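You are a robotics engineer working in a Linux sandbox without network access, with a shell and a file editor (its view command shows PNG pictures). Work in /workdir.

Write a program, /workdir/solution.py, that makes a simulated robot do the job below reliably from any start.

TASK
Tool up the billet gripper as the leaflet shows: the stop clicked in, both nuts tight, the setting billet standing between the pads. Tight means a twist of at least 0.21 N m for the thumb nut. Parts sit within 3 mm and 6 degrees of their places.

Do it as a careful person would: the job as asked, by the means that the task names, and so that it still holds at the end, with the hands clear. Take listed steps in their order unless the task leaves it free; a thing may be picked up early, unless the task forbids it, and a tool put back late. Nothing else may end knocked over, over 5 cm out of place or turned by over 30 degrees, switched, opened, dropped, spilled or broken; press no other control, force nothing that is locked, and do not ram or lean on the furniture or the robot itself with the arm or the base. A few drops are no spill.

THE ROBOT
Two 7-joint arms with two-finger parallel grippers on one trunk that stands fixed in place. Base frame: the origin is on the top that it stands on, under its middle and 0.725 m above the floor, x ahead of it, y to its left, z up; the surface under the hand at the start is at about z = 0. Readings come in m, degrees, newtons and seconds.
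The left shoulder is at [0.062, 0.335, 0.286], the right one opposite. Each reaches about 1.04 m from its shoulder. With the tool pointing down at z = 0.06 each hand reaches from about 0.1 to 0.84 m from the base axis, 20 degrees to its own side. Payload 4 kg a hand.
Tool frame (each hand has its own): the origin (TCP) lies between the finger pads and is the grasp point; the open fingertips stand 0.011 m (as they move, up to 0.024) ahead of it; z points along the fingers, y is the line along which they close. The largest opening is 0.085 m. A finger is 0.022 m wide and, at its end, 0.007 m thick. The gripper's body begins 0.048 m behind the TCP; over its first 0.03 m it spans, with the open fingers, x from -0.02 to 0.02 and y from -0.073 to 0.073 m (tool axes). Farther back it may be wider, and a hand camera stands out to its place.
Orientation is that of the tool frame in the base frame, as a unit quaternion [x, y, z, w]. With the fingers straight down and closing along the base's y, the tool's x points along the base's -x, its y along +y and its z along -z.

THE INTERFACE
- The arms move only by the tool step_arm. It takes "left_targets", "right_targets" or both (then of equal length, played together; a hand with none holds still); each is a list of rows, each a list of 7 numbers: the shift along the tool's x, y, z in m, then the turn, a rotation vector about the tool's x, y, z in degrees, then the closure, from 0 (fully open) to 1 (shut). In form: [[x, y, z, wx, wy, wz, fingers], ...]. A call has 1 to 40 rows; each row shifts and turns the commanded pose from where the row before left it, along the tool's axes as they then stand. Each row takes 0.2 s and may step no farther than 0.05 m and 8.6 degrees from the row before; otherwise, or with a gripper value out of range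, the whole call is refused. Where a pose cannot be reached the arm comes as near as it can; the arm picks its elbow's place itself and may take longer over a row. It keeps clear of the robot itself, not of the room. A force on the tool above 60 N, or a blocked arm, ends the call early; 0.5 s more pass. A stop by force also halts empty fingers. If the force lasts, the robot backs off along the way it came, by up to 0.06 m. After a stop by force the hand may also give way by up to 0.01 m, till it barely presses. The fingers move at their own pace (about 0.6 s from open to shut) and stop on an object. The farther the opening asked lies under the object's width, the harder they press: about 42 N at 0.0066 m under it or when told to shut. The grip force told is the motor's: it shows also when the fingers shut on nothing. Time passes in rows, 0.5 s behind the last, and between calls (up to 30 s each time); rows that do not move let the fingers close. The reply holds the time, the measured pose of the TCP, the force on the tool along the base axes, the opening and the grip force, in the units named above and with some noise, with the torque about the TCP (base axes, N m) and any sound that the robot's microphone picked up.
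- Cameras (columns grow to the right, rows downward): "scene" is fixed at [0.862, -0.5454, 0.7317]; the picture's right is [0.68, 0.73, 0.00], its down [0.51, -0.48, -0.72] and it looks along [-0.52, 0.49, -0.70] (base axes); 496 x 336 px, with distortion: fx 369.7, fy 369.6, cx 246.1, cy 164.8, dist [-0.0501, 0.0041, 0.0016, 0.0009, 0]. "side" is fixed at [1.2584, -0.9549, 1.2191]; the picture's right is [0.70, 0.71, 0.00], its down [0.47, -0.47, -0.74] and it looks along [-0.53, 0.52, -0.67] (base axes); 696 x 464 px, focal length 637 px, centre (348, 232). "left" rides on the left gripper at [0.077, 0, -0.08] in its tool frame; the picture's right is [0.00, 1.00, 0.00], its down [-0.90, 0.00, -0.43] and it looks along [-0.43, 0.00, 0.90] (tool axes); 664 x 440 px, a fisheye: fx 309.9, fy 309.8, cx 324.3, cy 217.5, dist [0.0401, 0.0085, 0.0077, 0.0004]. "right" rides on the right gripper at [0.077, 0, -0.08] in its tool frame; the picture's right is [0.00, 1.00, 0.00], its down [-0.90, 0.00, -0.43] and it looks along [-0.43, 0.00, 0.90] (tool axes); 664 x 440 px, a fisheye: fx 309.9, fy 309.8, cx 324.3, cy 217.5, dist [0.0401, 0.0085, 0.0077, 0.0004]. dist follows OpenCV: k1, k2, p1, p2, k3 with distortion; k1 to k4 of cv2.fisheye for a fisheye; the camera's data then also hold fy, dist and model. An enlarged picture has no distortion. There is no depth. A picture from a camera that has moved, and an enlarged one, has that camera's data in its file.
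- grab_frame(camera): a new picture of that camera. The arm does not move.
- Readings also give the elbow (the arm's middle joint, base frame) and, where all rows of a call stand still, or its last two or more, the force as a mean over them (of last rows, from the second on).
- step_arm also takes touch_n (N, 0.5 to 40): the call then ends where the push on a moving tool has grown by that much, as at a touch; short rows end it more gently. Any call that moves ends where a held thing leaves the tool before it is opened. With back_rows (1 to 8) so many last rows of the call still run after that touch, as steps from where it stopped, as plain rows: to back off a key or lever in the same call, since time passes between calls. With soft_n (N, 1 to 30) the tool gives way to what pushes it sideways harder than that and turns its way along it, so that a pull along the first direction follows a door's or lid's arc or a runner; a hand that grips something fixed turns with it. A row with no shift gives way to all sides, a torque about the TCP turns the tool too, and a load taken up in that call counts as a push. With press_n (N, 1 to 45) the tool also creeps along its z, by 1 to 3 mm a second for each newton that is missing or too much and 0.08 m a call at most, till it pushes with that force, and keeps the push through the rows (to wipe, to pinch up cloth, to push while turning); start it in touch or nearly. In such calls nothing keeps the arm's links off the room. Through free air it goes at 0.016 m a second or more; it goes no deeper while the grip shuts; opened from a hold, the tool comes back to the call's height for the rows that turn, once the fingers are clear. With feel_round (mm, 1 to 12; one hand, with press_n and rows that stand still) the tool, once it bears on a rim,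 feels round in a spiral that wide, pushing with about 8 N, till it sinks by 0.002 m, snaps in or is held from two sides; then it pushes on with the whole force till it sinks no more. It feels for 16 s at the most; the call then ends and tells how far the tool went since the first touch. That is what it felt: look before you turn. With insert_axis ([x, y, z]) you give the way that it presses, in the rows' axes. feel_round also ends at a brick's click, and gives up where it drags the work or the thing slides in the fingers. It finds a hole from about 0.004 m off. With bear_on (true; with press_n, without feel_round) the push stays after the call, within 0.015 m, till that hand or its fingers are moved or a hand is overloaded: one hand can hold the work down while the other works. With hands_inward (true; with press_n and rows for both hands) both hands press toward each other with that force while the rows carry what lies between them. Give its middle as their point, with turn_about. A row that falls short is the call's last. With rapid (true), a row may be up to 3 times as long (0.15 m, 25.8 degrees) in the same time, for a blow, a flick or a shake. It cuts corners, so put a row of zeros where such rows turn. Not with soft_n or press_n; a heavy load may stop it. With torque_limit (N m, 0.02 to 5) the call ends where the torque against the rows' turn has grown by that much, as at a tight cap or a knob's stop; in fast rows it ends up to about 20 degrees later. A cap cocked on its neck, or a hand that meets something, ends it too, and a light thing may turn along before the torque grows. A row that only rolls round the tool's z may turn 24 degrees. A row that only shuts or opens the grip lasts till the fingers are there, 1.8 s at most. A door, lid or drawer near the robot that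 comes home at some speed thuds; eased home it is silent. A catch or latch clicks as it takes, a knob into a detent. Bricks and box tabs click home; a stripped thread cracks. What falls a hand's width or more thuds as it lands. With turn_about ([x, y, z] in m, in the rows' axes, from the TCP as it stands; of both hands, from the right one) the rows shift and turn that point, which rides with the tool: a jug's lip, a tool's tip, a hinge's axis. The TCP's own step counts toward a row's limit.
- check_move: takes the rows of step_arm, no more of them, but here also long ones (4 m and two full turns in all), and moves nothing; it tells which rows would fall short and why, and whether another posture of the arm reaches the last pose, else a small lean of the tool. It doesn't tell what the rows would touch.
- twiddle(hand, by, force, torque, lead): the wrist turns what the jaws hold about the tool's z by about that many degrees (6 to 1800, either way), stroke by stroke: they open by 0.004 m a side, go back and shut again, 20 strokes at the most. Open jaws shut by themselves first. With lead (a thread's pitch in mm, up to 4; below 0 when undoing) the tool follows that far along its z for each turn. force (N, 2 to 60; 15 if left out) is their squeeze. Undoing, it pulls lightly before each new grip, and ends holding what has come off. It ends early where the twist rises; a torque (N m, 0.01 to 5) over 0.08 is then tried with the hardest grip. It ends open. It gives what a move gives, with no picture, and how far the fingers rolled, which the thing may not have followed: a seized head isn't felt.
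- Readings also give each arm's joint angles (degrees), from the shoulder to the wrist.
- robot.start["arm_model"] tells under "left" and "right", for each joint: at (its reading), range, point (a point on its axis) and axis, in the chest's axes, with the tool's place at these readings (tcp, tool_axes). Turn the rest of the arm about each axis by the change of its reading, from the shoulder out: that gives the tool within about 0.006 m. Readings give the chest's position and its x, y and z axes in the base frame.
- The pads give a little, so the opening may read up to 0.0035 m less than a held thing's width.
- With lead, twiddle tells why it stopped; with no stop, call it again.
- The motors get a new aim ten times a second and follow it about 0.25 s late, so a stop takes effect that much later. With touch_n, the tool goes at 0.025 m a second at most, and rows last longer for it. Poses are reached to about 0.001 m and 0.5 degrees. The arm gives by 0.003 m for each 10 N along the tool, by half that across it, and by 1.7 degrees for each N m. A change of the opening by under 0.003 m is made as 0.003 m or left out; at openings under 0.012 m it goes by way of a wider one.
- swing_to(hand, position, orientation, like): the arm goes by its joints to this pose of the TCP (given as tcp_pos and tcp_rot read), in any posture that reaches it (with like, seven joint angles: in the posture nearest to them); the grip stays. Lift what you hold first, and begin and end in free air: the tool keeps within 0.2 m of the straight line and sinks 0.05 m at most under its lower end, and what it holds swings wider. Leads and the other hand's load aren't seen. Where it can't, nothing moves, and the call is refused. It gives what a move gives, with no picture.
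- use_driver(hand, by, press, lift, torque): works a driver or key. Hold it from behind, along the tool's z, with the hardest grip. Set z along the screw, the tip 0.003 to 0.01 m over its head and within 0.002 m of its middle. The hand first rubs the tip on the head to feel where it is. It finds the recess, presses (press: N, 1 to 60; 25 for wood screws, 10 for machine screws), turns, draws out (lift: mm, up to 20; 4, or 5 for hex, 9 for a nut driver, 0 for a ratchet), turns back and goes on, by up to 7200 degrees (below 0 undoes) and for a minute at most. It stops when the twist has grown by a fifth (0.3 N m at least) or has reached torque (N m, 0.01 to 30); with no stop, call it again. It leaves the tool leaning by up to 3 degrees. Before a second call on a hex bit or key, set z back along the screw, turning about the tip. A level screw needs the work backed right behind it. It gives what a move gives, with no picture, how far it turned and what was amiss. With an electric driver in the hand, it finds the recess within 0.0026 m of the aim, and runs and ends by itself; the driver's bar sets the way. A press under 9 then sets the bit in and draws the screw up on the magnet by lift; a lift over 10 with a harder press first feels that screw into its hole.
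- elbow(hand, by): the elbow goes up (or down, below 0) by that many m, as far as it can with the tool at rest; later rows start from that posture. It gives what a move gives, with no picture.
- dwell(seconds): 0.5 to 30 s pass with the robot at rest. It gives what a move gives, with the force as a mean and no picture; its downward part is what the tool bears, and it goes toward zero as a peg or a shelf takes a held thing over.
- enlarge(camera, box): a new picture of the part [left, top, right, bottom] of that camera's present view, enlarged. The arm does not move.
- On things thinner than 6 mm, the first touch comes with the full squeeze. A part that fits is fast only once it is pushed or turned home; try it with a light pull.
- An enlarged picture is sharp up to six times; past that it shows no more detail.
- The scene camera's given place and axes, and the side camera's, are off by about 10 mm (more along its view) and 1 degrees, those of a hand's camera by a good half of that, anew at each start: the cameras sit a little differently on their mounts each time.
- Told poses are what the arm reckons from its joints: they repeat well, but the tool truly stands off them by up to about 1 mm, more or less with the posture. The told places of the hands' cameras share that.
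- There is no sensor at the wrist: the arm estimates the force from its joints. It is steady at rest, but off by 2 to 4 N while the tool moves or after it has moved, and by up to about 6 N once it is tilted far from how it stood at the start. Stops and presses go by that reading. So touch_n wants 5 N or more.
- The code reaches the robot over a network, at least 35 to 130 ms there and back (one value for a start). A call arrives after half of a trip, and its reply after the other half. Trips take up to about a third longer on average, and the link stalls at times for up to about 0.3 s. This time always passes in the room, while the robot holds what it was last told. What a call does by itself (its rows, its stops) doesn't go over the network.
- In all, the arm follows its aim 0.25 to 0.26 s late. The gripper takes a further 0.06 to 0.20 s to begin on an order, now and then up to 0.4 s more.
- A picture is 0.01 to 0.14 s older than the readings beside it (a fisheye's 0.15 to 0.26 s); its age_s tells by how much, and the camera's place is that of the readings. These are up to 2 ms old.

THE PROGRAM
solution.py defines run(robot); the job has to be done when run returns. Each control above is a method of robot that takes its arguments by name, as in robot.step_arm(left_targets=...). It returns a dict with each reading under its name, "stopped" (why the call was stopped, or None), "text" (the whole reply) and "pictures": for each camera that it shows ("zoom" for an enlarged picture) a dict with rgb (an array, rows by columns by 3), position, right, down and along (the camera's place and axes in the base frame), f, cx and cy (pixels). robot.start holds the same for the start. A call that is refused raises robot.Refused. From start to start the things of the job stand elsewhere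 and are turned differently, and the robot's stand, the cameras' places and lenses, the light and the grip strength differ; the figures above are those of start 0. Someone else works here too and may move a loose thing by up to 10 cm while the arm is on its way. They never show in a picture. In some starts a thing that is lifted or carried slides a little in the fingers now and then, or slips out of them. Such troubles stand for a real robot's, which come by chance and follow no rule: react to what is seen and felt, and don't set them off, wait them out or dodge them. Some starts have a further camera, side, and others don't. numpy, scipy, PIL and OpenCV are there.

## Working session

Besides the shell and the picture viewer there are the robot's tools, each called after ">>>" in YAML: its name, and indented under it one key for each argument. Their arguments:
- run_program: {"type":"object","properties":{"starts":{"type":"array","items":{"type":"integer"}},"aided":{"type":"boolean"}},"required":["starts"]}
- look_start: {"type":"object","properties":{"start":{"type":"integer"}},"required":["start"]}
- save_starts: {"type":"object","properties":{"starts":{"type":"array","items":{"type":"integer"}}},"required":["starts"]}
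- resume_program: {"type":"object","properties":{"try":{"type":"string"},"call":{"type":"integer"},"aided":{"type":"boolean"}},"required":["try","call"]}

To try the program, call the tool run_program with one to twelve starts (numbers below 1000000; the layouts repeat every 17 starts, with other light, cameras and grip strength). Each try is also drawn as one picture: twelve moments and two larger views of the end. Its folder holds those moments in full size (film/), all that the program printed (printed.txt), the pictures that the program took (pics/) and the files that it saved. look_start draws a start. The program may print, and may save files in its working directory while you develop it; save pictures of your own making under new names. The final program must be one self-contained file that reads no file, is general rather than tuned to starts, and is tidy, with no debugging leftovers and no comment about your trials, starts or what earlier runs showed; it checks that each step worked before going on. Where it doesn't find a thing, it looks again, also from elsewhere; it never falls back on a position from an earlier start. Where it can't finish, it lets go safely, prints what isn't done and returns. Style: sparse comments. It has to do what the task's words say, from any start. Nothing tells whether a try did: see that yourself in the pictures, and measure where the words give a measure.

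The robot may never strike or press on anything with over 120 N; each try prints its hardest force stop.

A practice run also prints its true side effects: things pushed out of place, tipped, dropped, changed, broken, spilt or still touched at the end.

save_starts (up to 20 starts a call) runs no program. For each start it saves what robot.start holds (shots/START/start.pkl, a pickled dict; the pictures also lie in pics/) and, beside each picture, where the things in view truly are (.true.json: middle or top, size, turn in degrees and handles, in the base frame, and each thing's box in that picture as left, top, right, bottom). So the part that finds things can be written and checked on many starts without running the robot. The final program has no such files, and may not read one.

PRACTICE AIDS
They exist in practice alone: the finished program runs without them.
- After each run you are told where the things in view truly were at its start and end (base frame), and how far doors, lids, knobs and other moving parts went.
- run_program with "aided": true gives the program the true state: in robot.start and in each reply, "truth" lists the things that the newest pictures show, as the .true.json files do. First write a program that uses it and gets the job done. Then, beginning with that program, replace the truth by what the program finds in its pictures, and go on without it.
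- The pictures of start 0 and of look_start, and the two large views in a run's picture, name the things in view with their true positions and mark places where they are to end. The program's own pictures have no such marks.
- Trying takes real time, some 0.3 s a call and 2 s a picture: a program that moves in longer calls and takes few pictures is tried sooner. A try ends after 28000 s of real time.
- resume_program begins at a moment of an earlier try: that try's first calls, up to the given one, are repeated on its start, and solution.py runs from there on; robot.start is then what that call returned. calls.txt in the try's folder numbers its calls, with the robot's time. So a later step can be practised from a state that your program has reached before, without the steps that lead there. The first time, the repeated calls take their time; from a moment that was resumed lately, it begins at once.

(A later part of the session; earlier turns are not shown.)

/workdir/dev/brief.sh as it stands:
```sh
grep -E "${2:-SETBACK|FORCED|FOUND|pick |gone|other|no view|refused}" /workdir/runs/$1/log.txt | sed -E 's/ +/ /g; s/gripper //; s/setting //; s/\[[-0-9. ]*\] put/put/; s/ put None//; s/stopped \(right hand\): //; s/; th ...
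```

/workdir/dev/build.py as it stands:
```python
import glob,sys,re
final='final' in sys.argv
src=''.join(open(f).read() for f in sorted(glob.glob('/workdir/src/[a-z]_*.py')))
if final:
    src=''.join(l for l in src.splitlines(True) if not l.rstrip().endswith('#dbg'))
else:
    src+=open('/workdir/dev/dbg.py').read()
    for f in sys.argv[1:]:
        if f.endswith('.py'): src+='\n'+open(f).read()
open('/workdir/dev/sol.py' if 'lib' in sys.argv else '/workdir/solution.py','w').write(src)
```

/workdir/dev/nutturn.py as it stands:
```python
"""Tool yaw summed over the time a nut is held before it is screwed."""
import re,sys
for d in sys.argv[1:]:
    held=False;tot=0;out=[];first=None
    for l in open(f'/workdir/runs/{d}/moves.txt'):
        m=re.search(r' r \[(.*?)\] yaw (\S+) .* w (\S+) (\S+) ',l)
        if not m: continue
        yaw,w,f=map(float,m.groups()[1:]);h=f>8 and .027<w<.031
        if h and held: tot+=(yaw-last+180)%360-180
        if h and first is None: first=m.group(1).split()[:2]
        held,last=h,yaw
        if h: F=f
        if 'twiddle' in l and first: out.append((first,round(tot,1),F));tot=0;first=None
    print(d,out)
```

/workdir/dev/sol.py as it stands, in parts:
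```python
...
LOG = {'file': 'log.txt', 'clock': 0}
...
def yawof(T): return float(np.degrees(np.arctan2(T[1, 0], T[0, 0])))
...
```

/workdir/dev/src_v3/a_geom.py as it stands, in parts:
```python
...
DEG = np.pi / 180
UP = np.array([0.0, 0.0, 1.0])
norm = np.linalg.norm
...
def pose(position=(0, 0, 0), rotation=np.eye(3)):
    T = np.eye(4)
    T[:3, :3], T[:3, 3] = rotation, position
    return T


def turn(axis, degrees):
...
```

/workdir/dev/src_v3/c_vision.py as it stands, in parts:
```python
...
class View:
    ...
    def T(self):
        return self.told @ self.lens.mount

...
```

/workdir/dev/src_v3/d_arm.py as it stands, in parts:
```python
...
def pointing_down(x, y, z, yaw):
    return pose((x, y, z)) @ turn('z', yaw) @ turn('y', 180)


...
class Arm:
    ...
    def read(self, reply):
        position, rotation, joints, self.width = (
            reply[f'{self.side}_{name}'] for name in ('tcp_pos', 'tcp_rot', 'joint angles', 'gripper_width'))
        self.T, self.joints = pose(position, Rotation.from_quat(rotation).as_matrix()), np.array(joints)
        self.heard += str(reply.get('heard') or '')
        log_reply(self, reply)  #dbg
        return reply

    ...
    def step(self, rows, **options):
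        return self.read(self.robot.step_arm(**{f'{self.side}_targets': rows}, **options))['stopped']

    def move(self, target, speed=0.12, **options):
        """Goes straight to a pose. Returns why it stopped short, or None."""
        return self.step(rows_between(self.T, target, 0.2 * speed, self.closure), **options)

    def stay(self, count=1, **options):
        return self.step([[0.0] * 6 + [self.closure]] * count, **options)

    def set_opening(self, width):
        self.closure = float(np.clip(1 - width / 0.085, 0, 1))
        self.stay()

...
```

>>> run_program:
  starts: [55,62,64,65,66,67]

```text
start 55: the program ran to its end; ended at 897 s after 293 calls; force stops 0; side effects: none; picture: runs/014_start55/film.png
truly, at the start (base frame, m): gripper finger middle [0.214, 0.168, 0.026], turned 76.0 degrees; jaw pad middle [0.093, 0.074, 0.027], turned 161.0 degrees; gripper finger middle [0.282, -0.149, 0.026], turned 107.0 degrees; jaw pad middle [0.09, -0.131, 0.027], turned -104.0 degrees; setting billet middle [0.266, -0.328, 0.04], turned -115.0 degrees; thumb nut middle [0.004, 0.198, 0.009], turned -112.0 degrees; thumb nut middle [0.21, -0.197, 0.009], turned -30.0 degrees; end stop middle [0.241, 0.273, 0.015], turned 10.0 degrees; leaflet middle [0.476, -0.054, 0.133], turned -97.0 degrees
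truly, at the end (base frame, m): gripper finger middle [0.182, -0.062, 0.091], turned -90.0 degrees; jaw pad middle [0.182, -0.025, 0.104], turned -90.0 degrees; gripper finger middle [0.182, 0.062, 0.091], turned 90.0 degrees; jaw pad middle [0.181, 0.025, 0.104], turned 90.0 degrees; setting billet middle [0.182, 0.0, 0.113], turned 0.0 degrees; thumb nut middle [0.182, 0.085, 0.085], turned -173.0 degrees; thumb nut middle [0.182, -0.085, 0.085], turned -38.0 degrees; end stop middle [0.182, 0.0, 0.058], turned 5.0 degrees; leaflet middle [0.476, -0.054, 0.133], turned -97.0 degrees
The gripper is tooled up

start 62: the program ran to its end; ended at 1026 s after 357 calls; force stops 0; side effects: none; picture: runs/014_start62/film.png
truly, at the start (base frame, m): gripper finger middle [0.269, 0.044, 0.026], turned 9.0 degrees; jaw pad middle [0.342, 0.026, 0.027], turned 174.0 degrees; gripper finger middle [0.434, 0.037, 0.026], turned -82.0 degrees; jaw pad middle [0.588, 0.043, 0.027], turned 166.0 degrees; setting billet middle [0.829, -0.032, 0.04], turned 0.0 degrees; thumb nut middle [0.338, -0.164, 0.009], turned 110.0 degrees; thumb nut middle [0.747, -0.114, 0.009], turned 76.0 degrees; end stop middle [0.235, -0.184, 0.015], turned 118.0 degrees; leaflet middle [0.616, 0.245, 0.133], turned 6.0 degrees
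truly, at the end (base frame, m): gripper finger middle [0.438, -0.068, 0.091], turned -180.0 degrees; jaw pad middle [0.476, -0.068, 0.104], turned -180.0 degrees; gripper finger middle [0.563, -0.067, 0.091], turned 0.0 degrees; jaw pad middle [0.525, -0.067, 0.104], turned 1.0 degrees; setting billet middle [0.501, -0.068, 0.113], turned 0.0 degrees; thumb nut middle [0.585, -0.068, 0.085], turned 179.0 degrees; thumb nut middle [0.415, -0.068, 0.085], turned -8.0 degrees; end stop middle [0.5, -0.068, 0.058], turned 111.0 degrees; leaflet middle [0.616, 0.245, 0.133], turned 6.0 degrees
The gripper is tooled up

start 64: the program ran to its end; ended at 843 s after 284 calls; force stops 0; side effects: none; picture: runs/014_start64/film.png
truly, at the start (base frame, m): gripper finger middle [0.271, -0.15, 0.026], turned -42.0 degrees; jaw pad middle [0.238, -0.037, 0.027], turned -176.0 degrees; gripper finger middle [0.379, 0.054, 0.026], turned -83.0 degrees; jaw pad middle [0.467, -0.186, 0.027], turned 1.0 degrees; setting billet middle [0.631, -0.038, 0.04], turned -5.0 degrees; thumb nut middle [0.166, -0.11, 0.009], turned 19.0 degrees; thumb nut middle [0.555, 0.032, 0.009], turned 42.0 degrees; end stop middle [0.154, 0.031, 0.015], turned -127.0 degrees; leaflet middle [0.469, 0.251, 0.133], turned 0.0 degrees
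truly, at the end (base frame, m): gripper finger middle [0.462, -0.068, 0.091], turned 0.0 degrees; jaw pad middle [0.375, -0.068, 0.104], turned -180.0 degrees; gripper finger middle [0.338, -0.068, 0.091], turned 180.0 degrees; jaw pad middle [0.425, -0.068, 0.104], turned 0.0 degrees; setting billet middle [0.4, -0.069, 0.113], turned 0.0 degrees; thumb nut middle [0.485, -0.068, 0.085], turned 109.0 degrees; thumb nut middle [0.315, -0.068, 0.085], turned -112.0 degrees; end stop middle [0.4, -0.068, 0.058], turned -173.0 degrees; leaflet middle [0.469, 0.251, 0.133], turned 0.0 degrees
The gripper is tooled up

start 65: the program ran to its end; ended at 941 s after 338 calls; force stops 0; side effects: none; picture: runs/014_start65/film.png
truly, at the start (base frame, m): gripper finger middle [0.545, -0.028, 0.026], turned -165.0 degrees; jaw pad middle [0.248, -0.202, 0.027], turned 65.0 degrees; gripper finger middle [0.308, 0.017, 0.026], turned 15.0 degrees; jaw pad middle [0.517, -0.152, 0.027], turned 12.0 degrees; setting billet middle [0.617, -0.164, 0.04], turned -30.0 degrees; thumb nut middle [0.195, -0.048, 0.009], turned 94.0 degrees; thumb nut middle [0.666, -0.075, 0.009], turned 67.0 degrees; end stop middle [0.111, -0.047, 0.015], turned 74.0 degrees; leaflet middle [0.508, 0.23, 0.133], turned 9.0 degrees
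truly, at the end (base frame, m): gripper finger middle [0.337, -0.068, 0.091], turned 180.0 degrees; jaw pad middle [0.375, -0.068, 0.104], turned 180.0 degrees; gripper finger middle [0.462, -0.068, 0.091], turned 0.0 degrees; jaw pad middle [0.425, -0.068, 0.104], turned 0.0 degrees; setting billet middle [0.4, -0.067, 0.113], turned 90.0 degrees; thumb nut middle [0.485, -0.068, 0.085], turned 45.0 degrees; thumb nut middle [0.315, -0.068, 0.085], turned 69.0 degrees; end stop middle [0.4, -0.068, 0.058], turned 95.0 degrees; leaflet middle [0.508, 0.23, 0.133], turned 9.0 degrees
The gripper is tooled up

start 66: the program ran to its end; ended at 1035 s after 358 calls; force stops 0; side effects: none; picture: runs/014_start66/film.png
truly, at the start (base frame, m): gripper finger middle [0.467, 0.019, 0.026], turned 162.0 degrees; jaw pad middle [0.35, -0.203, 0.027], turned 25.0 degrees; gripper finger middle [0.626, -0.028, 0.026], turned 54.0 degrees; jaw pad middle [0.549, -0.045, 0.027], turned -23.0 degrees; setting billet middle [0.728, -0.068, 0.04], turned 68.0 degrees; thumb nut middle [0.17, 0.035, 0.009], turned -110.0 degrees; thumb nut middle [0.573, -0.235, 0.009], turned 86.0 degrees; end stop middle [0.104, -0.035, 0.015], turned 31.0 degrees; leaflet middle [0.443, 0.2, 0.133], turned 7.0 degrees
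truly, at the end (base frame, m): gripper finger middle [0.462, -0.068, 0.091], turned 0.0 degrees; jaw pad middle [0.375, -0.068, 0.104], turned 180.0 degrees; gripper finger middle [0.338, -0.067, 0.091], turned 180.0 degrees; jaw pad middle [0.425, -0.069, 0.104], turned 0.0 degrees; setting billet middle [0.4, -0.068, 0.113], turned 0.0 degrees; thumb nut middle [0.315, -0.068, 0.085], turned -163.0 degrees; thumb nut middle [0.485, -0.068, 0.085], turned -133.0 degrees; end stop middle [0.4, -0.068, 0.058], turned 71.0 degrees; leaflet middle [0.443, 0.2, 0.133], turned 7.0 degrees
The gripper is tooled up

start 67: the program ran to its end; ended at 887 s after 300 calls; force stops 0; side effects: none; picture: runs/014_start67/film.png
truly, at the start (base frame, m): gripper finger middle [0.473, 0.049, 0.026], turned -111.0 degrees; jaw pad middle [0.362, 0.006, 0.027], turned -162.0 degrees; gripper finger middle [0.557, 0.058, 0.026], turned -72.0 degrees; jaw pad middle [0.649, 0.002, 0.027], turned 108.0 degrees; setting billet middle [0.723, 0.029, 0.04], turned -4.0 degrees; thumb nut middle [0.354, -0.066, 0.009], turned 106.0 degrees; thumb nut middle [0.628, -0.2, 0.009], turned 97.0 degrees; end stop middle [0.273, -0.215, 0.015], turned 127.0 degrees; leaflet middle [0.491, 0.267, 0.133], turned -10.0 degrees
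truly, at the end (base frame, m): gripper finger middle [0.563, -0.067, 0.091], turned 0.0 degrees; jaw pad middle [0.525, -0.068, 0.104], turned 0.0 degrees; gripper finger middle [0.437, -0.068, 0.091], turned 180.0 degrees; jaw pad middle [0.475, -0.067, 0.104], turned 180.0 degrees; setting billet middle [0.501, -0.068, 0.113], turned 0.0 degrees; thumb nut middle [0.415, -0.068, 0.085], turned 99.0 degrees; thumb nut middle [0.585, -0.068, 0.085], turned 87.0 degrees; end stop middle [0.5, -0.068, 0.058], turned 114.0 degrees; leaflet middle [0.491, 0.267, 0.133], turned -10.0 degrees
The gripper is tooled up
```

```bash
cd /workdir; for r in 55 62 64 65 66 67; do echo "== $r"; sh dev/brief.sh 014_start$r "SETBACK|FOUND|gone|other|no view|by=30 |inserted [1-9]" | sed 's/reply twiddle by=30 lead=1.25 torque=0.35 force=60//; s/stopped: the twist at the wrist rose to the//'; python3 dev/nutturn.py 014_start$r; done; grep -h -o "heard: [^']*" runs/01[34]_*/log.txt | sort | uniq -c
```

```text
== 55
[76 c35 v10] no view a pose is out of reach
[485 c163 v32]  ['fingers rolled: 1.0', 'strokes: 2', ' torque asked for']
[726 c203 v38]  ['fingers rolled: 1.0', 'strokes: 2', ' torque asked for']
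014_start55 [(['4.6', '197.5'], -42.5, 30.6), (['212.7', '-192.1'], 12.0, 30.7)]
== 62
[478 c161 v31]  ['fingers rolled: 1.0', 'strokes: 2', ' torque asked for']
[728 c201 v37]  ['fingers rolled: 30.0', 'strokes: 2']
[751 c216 v40] SETBACK the jaw pad is not in the jaws
[776 c230 v43] FOUND jaw pad [546.6 104.1 11.5] yaw 175.7 tilt 90.0 centre [558.46 79.85 11.49] truth []
[808 c242 v45] SETBACK a swing was stopped: the held thing left the tool
[832 c256 v48] FOUND jaw pad [346.3 28.1 -0. ] yaw 173.3 tilt 0.0 centre [346.29 28.07 27. ] truth []
014_start62 [(['747.1', '-118.2'], -65.8, 25.8), (['339.4', '-167.5'], 91.2, 25.2)]
== 64
[470 c157 v31]  ['fingers rolled: 1.0', 'strokes: 2', ' torque asked for']
[713 c196 v37]  ['fingers rolled: 2.0', 'strokes: 2', ' torque asked for']
014_start64 [(['557.1', '36.2'], -136.5, 42.1), (['166.9', '-104.7'], 105.8, 42.0)]
== 65
[452 c163 v31]  ['fingers rolled: 30.0', 'strokes: 1']
[708 c204 v37]  ['fingers rolled: 2.0', 'strokes: 2', ' torque asked for']
[778 c249 v45] SETBACK a swing was stopped: the held thing left the tool
[803 c263 v48] FOUND jaw pad [ 469.5 -134.1 0.1] yaw 7.3 tilt 0.0 centre [ 469.49 -134.12 27.08] truth []
014_start65 [(['665.9', '-76.'], 17.7, 23.6), (['195.4', '-48.1'], -30.6, 23.3)]
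== 66
[161 c76 v18] SETBACK the finger is not in the jaws
[189 c90 v21] FOUND finger [621.1 -27.3 -0.2] yaw -131.3 tilt 0.0 centre [621.1 -27.31 25.77] truth []
[221 c101 v23] SETBACK the finger is not in the jaws
[245 c115 v26] FOUND finger [617. -31.4 -0.1] yaw -130.5 tilt 0.0 centre [616.96 -31.41 25.89] truth []
[314 c152 v33] SETBACK the finger is not in the jaws
[337 c166 v36] FOUND finger [461.7 23.1 -0.9] yaw -19.1 tilt 0.0 centre [461.74 23.06 25.12] truth []
[629 c229 v46]  ['fingers rolled: 1.0', 'strokes: 2', ' torque asked for']
[882 c270 v52]  ['fingers rolled: 2.0', 'strokes: 2', ' torque asked for']
014_start66 [(['169.4', '35.7'], -31.2, 33.4), (['576.2', '-231.4'], 161.9, 33.0)]
== 67
[462 c157 v31]  ['fingers rolled: 1.0', 'strokes: 2', ' torque asked for']
[704 c198 v37]  ['fingers rolled: 1.0', 'strokes: 2', ' torque asked for']
014_start67 [(['630.8', '-197.5'], 13.1, 36.8), (['350.', '-66.8'], 13.9, 36.4)]
     12 heard: snap
      1 heard: thud
```

```bash
cd /workdir && grep -E "^(18[5-9]|19[0-8]) " runs/014_start64/moves.txt | sed -E 's/ +/ /g' | cut -c1-200; cat > dev/e7.py <<'E'
def run(robot):
    arm = Arm(robot, 'right'); LOG['file'] = ''
    def nut():
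        t = robot.grab_frame(camera='right')['truth']
        t = t['things'] if isinstance(t, dict) else t
        t = [x for x in t if x['name'] == 'thumb nut' and norm(np.array(x['centre'][:2]) - arm.T[:2, 3]) < .02]
        return (t[0]['yaw'], t[0]['centre'][2]) if t else None
    def mz(n=6):
        r = [arm.read(robot.dwell(seconds=0.5))['right_ft_torque'][2] for _ in range(n)]
        return '%.3f+-%.3f' % (np.mean(r), np.std(r))
    print('open', nut(), mz(12))
    arm.closure = 0.5
    arm.move(arm.T @ turn('z', -50))
    arm.set_opening(0); arm.stay(3)
    print('shut', nut(), mz(12))
    for i in range(16):
        arm.step([[0, 0, 0, 0, 0, 0.5 if i < 8 else 1.5, 1]] * 3)
        print(i, 'tool %.1f' % yawof(arm.T), nut(), mz(), arm.heard)
    arm.set_opening(0.043)
    print('open', nut(), mz(12))
    arm.move(arm.T @ pose(-UP * .06))
E
python3 dev/build.py dev/e7.py
```

```text
185 516.8 step_arm r [462.2 -68.1 180.4] yaw 180.0 tilt 165.6 F [0.6, 1.5, -3.1] Mz -0.13 w 0.0405 0.1 [ 36. 24. -4. 104. 16. 42. 130.] []
186 518.0 dwell seconds=0.5 r [462.4 -68.2 180.1] yaw 180.0 tilt 165.6 F [0.4, 1.6, -3.2] Mz -0.13 w 0.0405 0.0 [ 36. 24. -4. 104. 16. 42. 130.] []
188 519.1 step_arm r [462.4 -68.2 180.2] yaw 180.0 tilt 165.6 F [0.6, 1.4, -3.2] Mz -0.14 w 0.0405 0.1 [ 36. 24. -4. 104. 16. 42. 130.] []
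189 522.0 step_arm touch_n=12 r [485.6 -67.2 135.8] yaw 180.0 tilt 179.7 F [-0.3, 1.2, -0.9] Mz 0.0 w 0.0405 0.1 [ 26. 36. -9. 90. 7. 54. 143.] []
190 523.6 step_arm touch_n=12 r [484.6 -67.6 110.4] yaw 180.0 tilt 179.7 F [-0.7, 0.5, -0.2] Mz 0.05 w 0.0405 0.1 [ 27. 38. -8. 91. 6. 51. 144.] []
191 574.5 twiddle by=800 lead=1.25 torque=0.21 force=15 r [485.1 -67.3 106.9] yaw -79.9 tilt 179.2 F [0.4, 1.2, -1.5] Mz 0.13 w 0.0432 0.1 [ 50. 40. 30. 93. -25. 54. -90.] ['fingers rolled: 800.0', 's
192 575.8 step_arm touch_n=12 r [485.3 -67.5 109.5] yaw -79.9 tilt 179.8 F [0.0, 1.0, -1.6] Mz 0.05 w 0.04 0.0 [ 51. 40. 31. 93. -24. 54. -91.] []
193 636.1 twiddle by=800 lead=1.25 torque=0.21 force=15 r [485.1 -68. 107.1] yaw -159.6 tilt 179.3 F [-1.2, 1.3, -1.2] Mz 0.17 w 0.0424 0.1 [ 58. 43. 44. 94. -35. 57. -162.] ['fingers rolled: 800.0', 
194 637.4 step_arm touch_n=12 r [484.8 -67.7 108.3] yaw -159.7 tilt 179.7 F [0.4, 0.9, -2.3] Mz 0.05 w 0.0392 0.0 [ 58. 44. 44. 93. -34. 58. -162.] []
195 700.0 twiddle by=800 lead=1.25 torque=0.21 force=15 r [484.4 -67.2 106.5] yaw -21.3 tilt 179.2 F [-0.5, -0.6, -1.8] Mz 0.21 w 0.0424 0.1 [ 36. 38. 7. 92. -5. 51. -49.] ['fingers rolled: 563.0', 's
196 712.8 twiddle by=30 lead=1.25 torque=0.35 force=60 r [484.7 -67.4 106.3] yaw -25.8 tilt 179.6 F [-0.3, -0.8, -2.0] Mz 0.2 w 0.0424 0.0 [ 37. 38. 8. 92. -6. 51. -52.] ['fingers rolled: 2.0', 'strok
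197 714.2 step_arm r [484.7 -67.3 166.5] yaw -25.8 tilt 179.6 F [-1.1, 0.0, -1.8] Mz 0.15 w 0.0392 0.1 [ 37. 33. 9. 88. -5. 60. -53.] []
198 715.4 dwell seconds=0.5 r [485. -67.2 165.9] yaw -25.8 tilt 179.6 F [-1.2, 0.1, -1.7] Mz 0.14 w 0.0392 0.0 [ 37. 33. 9. 88. -5. 60. -53.] []
```

>>> resume_program:
  try: "014_start64"
  call: 196
  aided: true

```text
start 64: the program ran to its end; ended at 898 s after 172 calls; force stops 0; side effects: none; picture: runs/015_start64/film.png
truly, at the start (base frame, m): gripper finger middle [0.271, -0.15, 0.026], turned -42.0 degrees; jaw pad middle [0.238, -0.037, 0.027], turned -176.0 degrees; gripper finger middle [0.379, 0.054, 0.026], turned -83.0 degrees; jaw pad middle [0.467, -0.186, 0.027], turned 1.0 degrees; setting billet middle [0.631, -0.038, 0.04], turned -5.0 degrees; thumb nut middle [0.166, -0.11, 0.009], turned 19.0 degrees; thumb nut middle [0.555, 0.032, 0.009], turned 42.0 degrees; end stop middle [0.154, 0.031, 0.015], turned -127.0 degrees; leaflet middle [0.469, 0.251, 0.133], turned 0.0 degrees
truly, at the end (base frame, m): gripper finger middle [0.462, -0.068, 0.091], turned 0.0 degrees; jaw pad middle [0.238, -0.037, 0.027], turned -176.0 degrees; gripper finger middle [0.338, -0.068, 0.091], turned 180.0 degrees; jaw pad middle [0.467, -0.186, 0.027], turned 1.0 degrees; setting billet middle [0.631, -0.038, 0.04], turned -5.0 degrees; thumb nut middle [0.485, -0.068, 0.085], turned 101.0 degrees; thumb nut middle [0.315, -0.068, 0.085], turned -112.0 degrees; end stop middle [0.4, -0.068, 0.058], turned -173.0 degrees; leaflet middle [0.469, 0.251, 0.133], turned 0.0 degrees
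open (109.0, 0.085) 0.203+-0.006
shut (109.0, 0.085) 0.498+-0.110
0 tool 23.5 (108.0, 0.085) 0.537+-0.078 
1 tool 22.1 (107.0, 0.085) 0.293+-0.110 
2 tool 20.5 (107.0, 0.085) 0.193+-0.166 
3 tool 18.8 (107.0, 0.085) 0.243+-0.109 
4 tool 17.7 (106.0, 0.085) 0.068+-0.122 
5 tool 15.9 (106.0, 0.085) 0.145+-0.128 
6 tool 14.4 (106.0, 0.085) 0.203+-0.162 
7 tool 12.9 (106.0, 0.085) 0.203+-0.186 
8 tool 8.1 (106.0, 0.085) 0.033+-0.116 
9 tool 3.6 (106.0, 0.085) -0.002+-0.040 
10 tool -0.3 (106.0, 0.085) 0.355+-0.113 
11 tool -4.7 (103.0, 0.085) 0.263+-0.117 
12 tool -9.2 (102.0, 0.085) 0.073+-0.101 
13 tool -13.9 (102.0, 0.085) 0.215+-0.125 
14 tool -18.5 (101.0, 0.085) 0.160+-0.124 
15 tool -23.4 (101.0, 0.085) 0.067+-0.126 
open (101.0, 0.085) 0.273+-0.006
```

```bash
cd /workdir && ls runs/005_start1 runs/006_start1 runs/007_start1; cat dev/e4.py | tail -32; cut -c1-170 runs/006_start1/printed.txt | tail -50
```

```text
runs/005_start1:
calls.txt
film
film.png
pics
printed.txt
solution.py

runs/006_start1:
calls.txt
film
film.png
pics
printed.txt
solution.py
views.pkl

runs/007_start1:
calls.txt
film
film.png
pics
printed.txt
solution.py
        @lru_cache(maxsize=None)
        def free(a, b):
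            count = 3 + int(np.abs((nodes[b] - nodes[a]) / [3, 3, 3, 3, 5, 5, 12]).max())
            between = np.linspace(nodes[a], nodes[b], count)[1:-1]
            return all(self.clearance(q, hand) >= min(needed[[a, b]]) for i in (1, 0, 2) for q in between[i::3])

        while (before := dijkstra(cost, indices=0, return_predecessors=True)[1])[1] >= 0:
            path = [1]
            while path[0]:
                path.insert(0, before[path[0]])
            blocked = next((leg for leg in zip(path, path[1:]) if not free(*leg)), None)
            if blocked is None:
                log('route', len(nodes), margin, heights[path].round(2), nodes[1].round())  #dbg
                return nodes[path[1:-1]]
            cost[blocked] = np.inf
        return None

    def route(self, goal, hand):
        """Postures on the way to a goal between which the arm can swing freely."""
        ends = [self.arm.joints, goal]
        over = [self.raised(joints, z) for joints in ends + [sum(ends) / 2] for z in (0.13, 0.16, 0.19, 0.23, 0.28, 0.35, 0.42)]
        nodes = np.array(ends + [joints for joints in over if joints is not None])
        scatter = np.random.default_rng(0).normal(size=(80, 7)) * [15, 10, 15, 10, 20, 15, 30]
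        more = np.vstack([nodes, np.clip(np.resize(nodes, scatter.shape) + scatter, JOINT_LOW + 3, JOINT_HIGH - 3)])
        for choice, margin in ((nodes, MARGIN), (nodes, MARGIN - 6 * MM), (more, MARGIN - 6 * MM), (more, MARGIN - 12 * MM)):
            vias = self.connect(choice, hand, margin)
            if vias is not None:
                return vias
        raise Setback('there is no free way for the arm')

'''),
('LINK_RADIUS = 0.055','LINK_RADIUS, MARGIN = 0.055, 0.022'))
dn 219.4 p [  0.64  -0.09 -11.69] F [0.1, -0.1, 0.1] M [-0.01, -0.18, -0.15] w 0.0435 0.1 q7 -38.6 | None []
tw 285.4 p [ -0.06   0.31 -12.59] F [-0.8, 1.2, 0.9] M [-0.09, -0.34, -0.26] w 0.0424 0.1 q7 -41.3 | the twist at the wrist rose to the torque asked for ['fingers rolled:
70.32534098625183
tw 298.0 p [ -0.26   0.31 -12.69] F [-0.2, 0.5, 0.8] M [0.02, -0.05, -0.29] w 0.0424 0.0 q7 -42.0 | the twist at the wrist rose to the torque asked for ['fingers rolled: 
84.83607697486877
go [ 0.45 -0.05  0.28] err [-0.4  0.1 -0.6] [-0.16 -0.16 -0.16] None [34.2, 24.8, -1.9, 79.8, 0.6, 75.5, 53.8] 321.0
go [ 0.45 -0.05  0.28] err [-0.2  0.3  0.3] [-0.16 -0.16 -0.16] None [34.2, 24.8, -1.9, 79.7, 0.6, 75.6, 53.8] 324.0
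go [ 0.45 -0.05  0.28] err [0.3 0.3 0.1] [ 0.23 -0.11  0.11] None [47.3, 25.0, 18.1, 80.2, -7.5, 76.0, -28.9] 328.6
118.57162714004517
```

```bash
cd /workdir && tail -22 runs/007_start1/solution.py; cut -c1-150 runs/007_start1/printed.txt | tail -45
```

```text
def settle(a,p,R,n=3):
    for i in range(n+1):
        rv=np.degrees(Rot.from_matrix(a.R.T@R).as_rotvec());print('  settle',(p-a.p)*1e3,rv)
        if i<n: rel(a,p-a.p,1,rv)
def pic(a):
    a.take(a.r.dwell(seconds=.5));a.r.enlarge(camera='right',box=[150,20,500,370])
def pick(a,xy,tipz,w,yaw):
    p=np.array([*xy,tipz+tip(w)]);R=down(yaw)
    swing(a,[*xy,0.2],R);show('open',a,rel(a,p+[0,0,.05]-a.p,4,g=1-(w+.016)/.085));pic(a)
    show('down',a,rel(a,p-a.p,5,touch_n=8),p);settle(a,p,R,1)
    show('shut',a,rel(a,[0,0,0],g=1),p);show('lift',a,rel(a,[0,0,.2-p[2]],6))
B=np.array([.39916,-.06881,0])
def run(robot):
    a=Arm(robot,'right');l=Arm(robot,'left')
    p=B+[.085,0,.0913+.006+tip(.029)]
    def tr():
        a.take(a.r.dwell(seconds=.5));r=robot.enlarge(camera='right',box=[270,210,390,330]);print([(t['centre'],t['yaw']) for t in r['truth'] if t['name'] in('thumb nut','gripper finger') and t['centre'][2]>.05])
    t=time.time()
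    show('dn',a,rel(a,[0,0,-.004],2,g=1-.044/.085),p)
    show('tw',a,robot.twiddle(hand='right',by=1440,lead=1.25,torque=.06),p);tr()
    for tq in(.15,.25,.35,.45,.6,.8,1.2):
        show('tw %s'%tq,a,robot.twiddle(hand='right',by=60,lead=1.25,torque=tq),p);tr()
dn 219.4 p [  0.64  -0.09 -11.69] F [0.1, -0.1, 0.1] M [-0.01, -0.18, -0.15] w 0.0435 0.1 q7 -38.6 | None []
tw 284.8 p [  0.64   0.11 -12.49] F [-0.4, 0.7, 1.0] M [-0.09, 0.04, -0.3] w 0.0424 0.1 q7 -24.0 | the twist at the wrist rose to the torque asked for
[([0.462, -0.068, 0.091], 1.0), ([0.485, -0.068, 0.086], 53.0)]
tw 0.15 297.7 p [  0.64   0.11 -12.49] F [-1.3, 1.1, 0.8] M [0.0, -0.27, -0.19] w 0.0424 0.0 q7 -30.7 | the twist at the wrist rose to the torque aske
[([0.462, -0.068, 0.091], 1.0), ([0.485, -0.068, 0.085], 45.0)]
tw 0.25 310.5 p [  0.64   0.11 -12.59] F [-0.7, 0.6, -0.1] M [0.02, -0.31, -0.06] w 0.0424 0.0 q7 -37.1 | the twist at the wrist rose to the torque as
[([0.462, -0.068, 0.091], 1.0), ([0.485, -0.068, 0.085], 37.0)]
tw 0.35 323.3 p [  0.94   0.01 -12.79] F [-0.7, 1.0, 0.9] M [-0.16, -0.09, -0.07] w 0.0424 0.0 q7 -41.4 | the twist at the wrist rose to the torque as
[([0.462, -0.068, 0.091], 1.0), ([0.485, -0.068, 0.085], 33.0)]
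tw 0.45 332.3 p [  1.04  -0.39 -12.69] F [-0.4, 1.3, 1.5] M [-0.05, 0.02, -0.01] w 0.0424 0.0 q7 -91.1 | None ['fingers rolled: 60.0', 'strokes: 1']
[([0.462, -0.068, 0.091], 1.0), ([0.485, -0.068, 0.085], 33.0)]
tw 0.6 341.3 p [  0.94   0.11 -12.79] F [-0.4, 0.3, -0.4] M [-0.12, -0.19, -0.14] w 0.0424 0.2 q7 -141.1 | None ['fingers rolled: 60.0', 'strokes: 1']
[([0.462, -0.068, 0.091], 1.0), ([0.485, -0.068, 0.085], 32.0)]
tw 0.8 355.6 p [  0.84  -0.69 -12.79] F [-1.4, 0.5, 0.3] M [-0.21, -0.21, -0.25] w 0.0424 0.2 q7 -139.7 | None ['fingers rolled: 60.0', 'strokes: 2']
[([0.462, -0.068, 0.091], 1.0), ([0.485, -0.068, 0.085], 32.0)]
tw 1.2 370.2 p [  0.44   0.01 -11.79] F [-1.1, 0.7, 0.7] M [-0.13, -0.36, -0.23] w 0.0428 0.0 q7 -139.3 | None ['fingers rolled: 60.0', 'strokes: 2']
[([0.462, -0.068, 0.091], 1.0), ([0.485, -0.068, 0.085], 31.0)]
```

```bash
cd /workdir && grep -E "^(15[5-9]|16[0-4]) " runs/014_start65/moves.txt | sed -E 's/ +/ /g; s/stopped: the twist at the wrist rose to the//' | cut -c1-250; cat > dev/e7.py <<'E'
def run(robot):
    arm = Arm(robot, 'right'); LOG['file'] = ''
    def nut():
        t = robot.grab_frame(camera='right')['truth']
        t = t['things'] if isinstance(t, dict) else t
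        t = [x for x in t if x['name'] == 'thumb nut' and norm(np.array(x['centre'][:2]) - arm.T[:2, 3]) < .02]
        return (t[0]['yaw'], t[0]['centre'][2]) if t else None
    def tw(by, torque, force):
        y = yawof(arm.T)
        r = arm.read(robot.twiddle(hand='right', by=by, lead=1.25, torque=torque, force=force))
        print(by, torque, force, '->', r['fingers rolled'], r['strokes'], bool(r['stopped']), 'dyaw %.1f' % (y - yawof(arm.T)), nut(), arm.heard)
        return r['stopped']
    print('start', nut())
    x, y, z = arm.T[:3, 3]; arm.closure = 1 - .04 / .085
    for i in range(4):
        arm.move(pointing_down(x, y, z - min(i, 1) * .002, np.arctan2(-arm.T[0, 1], arm.T[1, 1]) / DEG), .025)
        if tw(800, .06, 15): break
    for a in [(60, .12, 15), (60, .21, 15), (30, .35, 60), (30, .35, 60), (40, .45, 60), (40, .55, 60), (60, .7, 60), (60, .7, 60), (60, 1, 25), (120, 1, 60), (120, 1, 60)]:
        tw(*a)
    arm.move(arm.T @ pose(-UP * .06))
E
python3 dev/build.py dev/e7.py
```

```text
155 263.2 step_arm r [314.4 -68.8 180.4] yaw 45.0 tilt 179.7 F [0.9, 0.6, -0.3] Mz -0.04 w 0.0405 0.0 [ 43. 17. -2. 113. 1. 50. -1.] []
156 265.8 step_arm touch_n=12 r [315.8 -68.2 135.3] yaw 45.1 tilt 179.8 F [1.6, 0.0, 0.2] Mz 0.07 w 0.0405 0.2 [ 44. 22. -2. 116. 2. 42. -2.] []
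157 267.4 step_arm touch_n=12 r [315.4 -68.8 111.7] yaw 45.1 tilt 179.8 F [-0.5, 0.7, 0.6] Mz 0.1 w 0.0405 0.0 [ 44. 24. -2. 118. 2. 38. -2.] []
158 328.7 twiddle by=800 lead=1.25 torque=0.21 force=15 r [314.7 -67.6 109.1] yaw -35.3 tilt 179.7 F [0.5, 1.0, 0.5] Mz 0.07 w 0.0425 0.1 [ 62. 25. 22. 118. -14. 39. -67.] ['fingers rolled: 800.0', 'strokes: 6']
159 330.0 step_arm touch_n=12 r [315.5 -68.2 108.2] yaw -35.3 tilt 179.6 F [0.9, 1.5, 1.0] Mz 0.05 w 0.0395 0.1 [ 62. 25. 21. 119. -14. 38. -66.] []
160 390.7 twiddle by=800 lead=1.25 torque=0.21 force=15 r [315.2 -68. 105.8] yaw -115.8 tilt 179.7 F [0.4, 0.4, -0.4] Mz 0.07 w 0.0425 0.0 [ 75. 29. 40. 119. -28. 42. -133.] ['fingers rolled: 800.0', 'strokes: 6']
161 392.0 step_arm touch_n=12 r [315.5 -68.3 108.2] yaw -115.8 tilt 179.7 F [0.9, -0.4, 0.6] Mz 0.03 w 0.0395 0.1 [ 75. 29. 41. 119. -28. 42. -133.] []
162 446.1 twiddle by=800 lead=1.25 torque=0.21 force=15 r [314.9 -68.3 106.6] yaw -94.1 tilt 179.7 F [1.3, 0.2, 0.5] Mz 0.14 w 0.0425 0.0 [ 73. 28. 37. 119. -25. 40. -114.] ['fingers rolled: 562.0', 'strokes: 5', ' torque asked for']
163 452.2 twiddle by=30 lead=1.25 torque=0.35 force=60 r [314.9 -67.7 106.7] yaw -123.8 tilt 179.8 F [0.4, -0.7, -0.1] Mz 0.08 w 0.0425 0.0 [ 78. 30. 44. 119. -30. 42. -139.] ['fingers rolled: 30.0', 'strokes: 1']
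164 453.6 step_arm r [314.8 -67.7 166.6] yaw -123.8 tilt 179.9 F [0.8, 0.7, 0.0] Mz -0.08 w 0.0395 0.0 [ 83. 23. 50. 115. -22. 52. -146.] []
```

>>> resume_program:
  try: "014_start64"
  call: 190
  aided: true

```text
start 64: the program ran to its end; ended at 740 s after 30 calls; force stops 0; side effects: none; picture: runs/016_start64/film.png
truly, at the start (base frame, m): gripper finger middle [0.271, -0.15, 0.026], turned -42.0 degrees; jaw pad middle [0.238, -0.037, 0.027], turned -176.0 degrees; gripper finger middle [0.379, 0.054, 0.026], turned -83.0 degrees; jaw pad middle [0.467, -0.186, 0.027], turned 1.0 degrees; setting billet middle [0.631, -0.038, 0.04], turned -5.0 degrees; thumb nut middle [0.166, -0.11, 0.009], turned 19.0 degrees; thumb nut middle [0.555, 0.032, 0.009], turned 42.0 degrees; end stop middle [0.154, 0.031, 0.015], turned -127.0 degrees; leaflet middle [0.469, 0.251, 0.133], turned 0.0 degrees
truly, at the end (base frame, m): gripper finger middle [0.462, -0.068, 0.091], turned 0.0 degrees; jaw pad middle [0.238, -0.037, 0.027], turned -176.0 degrees; gripper finger middle [0.338, -0.068, 0.091], turned 180.0 degrees; jaw pad middle [0.467, -0.186, 0.027], turned 1.0 degrees; setting billet middle [0.631, -0.038, 0.04], turned -5.0 degrees; thumb nut middle [0.485, -0.068, 0.088], turned 61.0 degrees; thumb nut middle [0.315, -0.068, 0.085], turned -112.0 degrees; end stop middle [0.4, -0.068, 0.058], turned -173.0 degrees; leaflet middle [0.469, 0.251, 0.133], turned 0.0 degrees
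start (129.0, 0.093)
800 0.06 15 -> 800.0 5 False dyaw -100.3 (53.0, 0.09) 
800 0.06 15 -> 33.0 2 True dyaw 32.3 (20.0, 0.09) 
60 0.12 15 -> 60.0 1 False dyaw 59.7 (-40.0, 0.09) 
60 0.21 15 -> 60.0 1 False dyaw -1.0 (-99.0, 0.09) 
30 0.35 60 -> 30.0 1 False dyaw -31.1 (-128.0, 0.09) 
30 0.35 60 -> 30.0 1 False dyaw 30.2 (-158.0, 0.09) 
40 0.45 60 -> 40.0 1 False dyaw -20.8 (162.0, 0.089) 
40 0.55 60 -> 40.0 1 False dyaw -5.1 (122.0, 0.089) 
60 0.7 60 -> 60.0 2 False dyaw -1.0 (62.0, 0.089) 
60 0.7 60 -> 60.0 2 False dyaw -0.8 (2.0, 0.089) 
60 1 25 -> 60.0 2 False dyaw -1.1 (-58.0, 0.089) 
120 1 60 -> 120.0 2 False dyaw 0.1 (-179.0, 0.088) 
120 1 60 -> 120.0 2 False dyaw -0.0 (61.0, 0.088)
```

>>> resume_program:
  try: "014_start65"
  call: 157
  aided: true

```text
start 65: the program ran to its end; ended at 612 s after 33 calls; force stops 0; side effects: none; picture: runs/017_start65/film.png
truly, at the start (base frame, m): gripper finger middle [0.545, -0.028, 0.026], turned -165.0 degrees; jaw pad middle [0.248, -0.202, 0.027], turned 65.0 degrees; gripper finger middle [0.308, 0.017, 0.026], turned 15.0 degrees; jaw pad middle [0.517, -0.152, 0.027], turned 12.0 degrees; setting billet middle [0.617, -0.164, 0.04], turned -30.0 degrees; thumb nut middle [0.195, -0.048, 0.009], turned 94.0 degrees; thumb nut middle [0.666, -0.075, 0.009], turned 67.0 degrees; end stop middle [0.111, -0.047, 0.015], turned 74.0 degrees; leaflet middle [0.508, 0.23, 0.133], turned 9.0 degrees
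truly, at the end (base frame, m): gripper finger middle [0.337, -0.068, 0.091], turned 180.0 degrees; jaw pad middle [0.248, -0.202, 0.027], turned 65.0 degrees; gripper finger middle [0.462, -0.068, 0.091], turned 0.0 degrees; jaw pad middle [0.517, -0.152, 0.027], turned 12.0 degrees; setting billet middle [0.617, -0.164, 0.04], turned -30.0 degrees; thumb nut middle [0.195, -0.048, 0.009], turned 94.0 degrees; thumb nut middle [0.315, -0.068, 0.085], turned 67.0 degrees; end stop middle [0.4, -0.068, 0.058], turned 95.0 degrees; leaflet middle [0.508, 0.23, 0.133], turned 9.0 degrees
start (88.0, 0.093)
800 0.06 15 -> 800.0 6 False dyaw 80.6 (9.0, 0.09) 
800 0.06 15 -> 800.0 6 False dyaw 80.2 (-70.0, 0.087) 
800 0.06 15 -> 536.0 5 True dyaw -36.9 (87.0, 0.086) 
60 0.12 15 -> 2.0 2 True dyaw 7.7 (79.0, 0.085) 
60 0.21 15 -> 2.0 2 True dyaw 6.0 (72.0, 0.085) 
30 0.35 60 -> 30.0 2 False dyaw 34.0 (69.0, 0.085) 
30 0.35 60 -> 30.0 1 False dyaw 30.1 (69.0, 0.085) 
40 0.45 60 -> 40.0 1 False dyaw -5.2 (69.0, 0.085) 
40 0.55 60 -> 40.0 2 False dyaw -21.0 (69.0, 0.085) 
60 0.7 60 -> 60.0 2 False dyaw -1.2 (68.0, 0.085) 
60 0.7 60 -> 60.0 2 False dyaw -0.7 (68.0, 0.085) 
60 1 25 -> 60.0 2 False dyaw -1.3 (68.0, 0.085) 
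120 1 60 -> 120.0 2 False dyaw -0.4 (68.0, 0.085) 
120 1 60 -> 120.0 2 False dyaw -0.0 (67.0, 0.085)
```

```bash
cd /workdir && grep -n "" runs/017_start65/calls.txt | sed -n '156,170p' | cut -c1-150; cat > dev/e7.py <<'E'
def run(robot):
    arm = Arm(robot, 'right'); LOG['file'] = ''
    def nut():
        t = robot.grab_frame(camera='right')['truth']
        t = t['things'] if isinstance(t, dict) else t
        t = [x for x in t if x['name'] == 'thumb nut' and norm(np.array(x['centre'][:2]) - arm.T[:2, 3]) < .02]
        return t[0]['yaw'] if t else None
    def mz(n=6):
        r = [arm.read(robot.dwell(seconds=0.5))['right_ft_torque'][2] for _ in range(n)]
        return '%.3f+-%.3f' % (np.mean(r), np.std(r))
    arm.closure = 0.5
    arm.set_opening(0); arm.stay(3)
    arm.step([[0, 0, 0, 0, 0, -3, 1]] * 10)
    print('back', nut(), mz(4))
    for i in range(26):
        r = arm.read(robot.step_arm(right_targets=[[0, 0, 0, 0, 0, 1.5 if i < 6 or i > 21 else 0.6, 1]] * 3))
        print('%.1f' % yawof(arm.T), r['right_ft_torque'][2], mz(4), nut())
    arm.set_opening(0.043)
    print('open', nut(), mz(4))
E
python3 dev/build.py dev/e7.py
```

```text
156:156 265.8 s step_arm
157:157 267.4 s step_arm
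158:158 267.4 s grab_frame
159:159 268.2 s step_arm
160:160 333.7 s twiddle
161:161 333.8 s grab_frame
162:162 335.1 s step_arm
163:163 402.2 s twiddle
164:164 402.3 s grab_frame
165:165 403.6 s step_arm
166:166 459.1 s twiddle
167:167 459.2 s grab_frame
168:168 471.1 s twiddle
169:169 471.2 s grab_frame
170:170 482.5 s twiddle
```

>>> resume_program:
  try: "017_start65"
  call: 166
  aided: true

```text
start 65: the program ran to its end; ended at 619 s after 170 calls; force stops 0; side effects: none; picture: runs/018_start65/film.png
truly, at the start (base frame, m): gripper finger middle [0.545, -0.028, 0.026], turned -165.0 degrees; jaw pad middle [0.248, -0.202, 0.027], turned 65.0 degrees; gripper finger middle [0.308, 0.017, 0.026], turned 15.0 degrees; jaw pad middle [0.517, -0.152, 0.027], turned 12.0 degrees; setting billet middle [0.617, -0.164, 0.04], turned -30.0 degrees; thumb nut middle [0.195, -0.048, 0.009], turned 94.0 degrees; thumb nut middle [0.666, -0.075, 0.009], turned 67.0 degrees; end stop middle [0.111, -0.047, 0.015], turned 74.0 degrees; leaflet middle [0.508, 0.23, 0.133], turned 9.0 degrees
truly, at the end (base frame, m): gripper finger middle [0.337, -0.068, 0.091], turned 180.0 degrees; jaw pad middle [0.248, -0.202, 0.027], turned 65.0 degrees; gripper finger middle [0.462, -0.068, 0.091], turned 0.0 degrees; jaw pad middle [0.517, -0.152, 0.027], turned 12.0 degrees; setting billet middle [0.617, -0.164, 0.04], turned -30.0 degrees; thumb nut middle [0.195, -0.048, 0.009], turned 94.0 degrees; thumb nut middle [0.315, -0.068, 0.085], turned 68.0 degrees; end stop middle [0.4, -0.068, 0.058], turned 95.0 degrees; leaflet middle [0.508, 0.23, 0.133], turned 9.0 degrees
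back 117.0 0.158+-0.004
-53.3 0.14 0.122+-0.004 112.0
-57.5 0.17 0.160+-0.000 108.0
-62.1 0.14 0.130+-0.000 103.0
-66.8 0.23 0.207+-0.004 99.0
-70.9 -0.01 -0.028+-0.004 95.0
-75.4 0.28 0.258+-0.004 90.0
-77.3 0.12 0.087+-0.008 88.0
-79.3 0.09 0.095+-0.005 86.0
-80.8 0.24 0.178+-0.013 85.0
-82.6 0.22 0.185+-0.009 83.0
-84.4 0.27 0.185+-0.017 81.0
-86.1 0.13 0.053+-0.011 80.0
-88.1 0.27 0.215+-0.043 77.0
-89.6 0.25 0.222+-0.046 76.0
-91.3 0.36 0.150+-0.087 74.0
-93.0 0.37 0.355+-0.042 73.0
-94.9 0.43 0.205+-0.083 72.0
-96.6 0.48 0.378+-0.019 70.0
-98.4 0.59 0.380+-0.095 70.0
-100.1 0.54 0.420+-0.076 69.0
-102.0 0.33 0.263+-0.052 69.0
-104.0 0.44 0.273+-0.074 68.0
-108.4 0.37 0.177+-0.074 68.0
-113.1 0.18 0.068+-0.069 68.0
-117.8 0.3 0.260+-0.021 68.0
-122.5 0.07 -0.005+-0.082 68.0
open 68.0 0.068+-0.004
```

```bash
cd /workdir
cat > dev/e7.py <<'E'
def run(robot):
    arm = Arm(robot, 'right'); LOG['file'] = ''
    def nut():
        t = robot.grab_frame(camera='right')['truth']
        t = t['things'] if isinstance(t, dict) else t
        t = [x for x in t if x['name'] == 'thumb nut' and norm(np.array(x['centre'][:2]) - arm.T[:2, 3]) < .02]
        return (t[0]['yaw'], t[0]['centre'][2]) if t else None
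    def tw(by, torque, force):
        y = yawof(arm.T)
        r = arm.read(robot.twiddle(hand='right', by=by, lead=1.25, torque=torque, force=force))
        print(by, torque, force, '->', r['fingers rolled'], r['strokes'], bool(r['stopped']), 'dyaw %.1f' % (y - yawof(arm.T)), nut(), arm.heard)
    print('start', nut()); arm.closure = .5
    for a in [(40, .4, 60), (40, .45, 60), (40, .45, 60), (40, .5, 60), (40, .6, 60), (60, .7, 60), (60, 1, 60), (120, 2, 60), (120, 2, 60)]:
        tw(*a)
    arm.move(arm.T @ pose(-UP * .06))
E
python3 dev/build.py dev/e7.py
```

```text
(no output)
```

>>> resume_program:
  try: "014_start64"
  call: 196
  aided: true

```text
start 64: the program ran to its end; ended at 845 s after 20 calls; force stops 0; side effects: none; picture: runs/019_start64/film.png
truly, at the start (base frame, m): gripper finger middle [0.271, -0.15, 0.026], turned -42.0 degrees; jaw pad middle [0.238, -0.037, 0.027], turned -176.0 degrees; gripper finger middle [0.379, 0.054, 0.026], turned -83.0 degrees; jaw pad middle [0.467, -0.186, 0.027], turned 1.0 degrees; setting billet middle [0.631, -0.038, 0.04], turned -5.0 degrees; thumb nut middle [0.166, -0.11, 0.009], turned 19.0 degrees; thumb nut middle [0.555, 0.032, 0.009], turned 42.0 degrees; end stop middle [0.154, 0.031, 0.015], turned -127.0 degrees; leaflet middle [0.469, 0.251, 0.133], turned 0.0 degrees
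truly, at the end (base frame, m): gripper finger middle [0.462, -0.068, 0.091], turned 0.0 degrees; jaw pad middle [0.238, -0.037, 0.027], turned -176.0 degrees; gripper finger middle [0.338, -0.068, 0.091], turned 180.0 degrees; jaw pad middle [0.467, -0.186, 0.027], turned 1.0 degrees; setting billet middle [0.631, -0.038, 0.04], turned -5.0 degrees; thumb nut middle [0.485, -0.068, 0.085], turned 98.0 degrees; thumb nut middle [0.315, -0.068, 0.085], turned -112.0 degrees; end stop middle [0.4, -0.068, 0.058], turned -173.0 degrees; leaflet middle [0.469, 0.251, 0.133], turned 0.0 degrees
start (109.0, 0.085)
40 0.4 60 -> 1.0 2 True dyaw 7.5 (103.0, 0.085) 
40 0.45 60 -> 1.0 2 True dyaw 1.9 (102.0, 0.085) 
40 0.45 60 -> 1.0 2 True dyaw 0.6 (102.0, 0.085) 
40 0.5 60 -> 40.0 1 False dyaw 40.0 (101.0, 0.085) 
40 0.6 60 -> 20.0 2 True dyaw 22.1 (101.0, 0.085) 
60 0.7 60 -> 60.0 1 False dyaw 59.9 (100.0, 0.085) 
60 1 60 -> 60.0 1 False dyaw 4.2 (100.0, 0.085) 
120 2 60 -> 120.0 2 False dyaw -2.4 (99.0, 0.085) 
120 2 60 -> 120.0 2 False dyaw -1.6 (98.0, 0.085)
```

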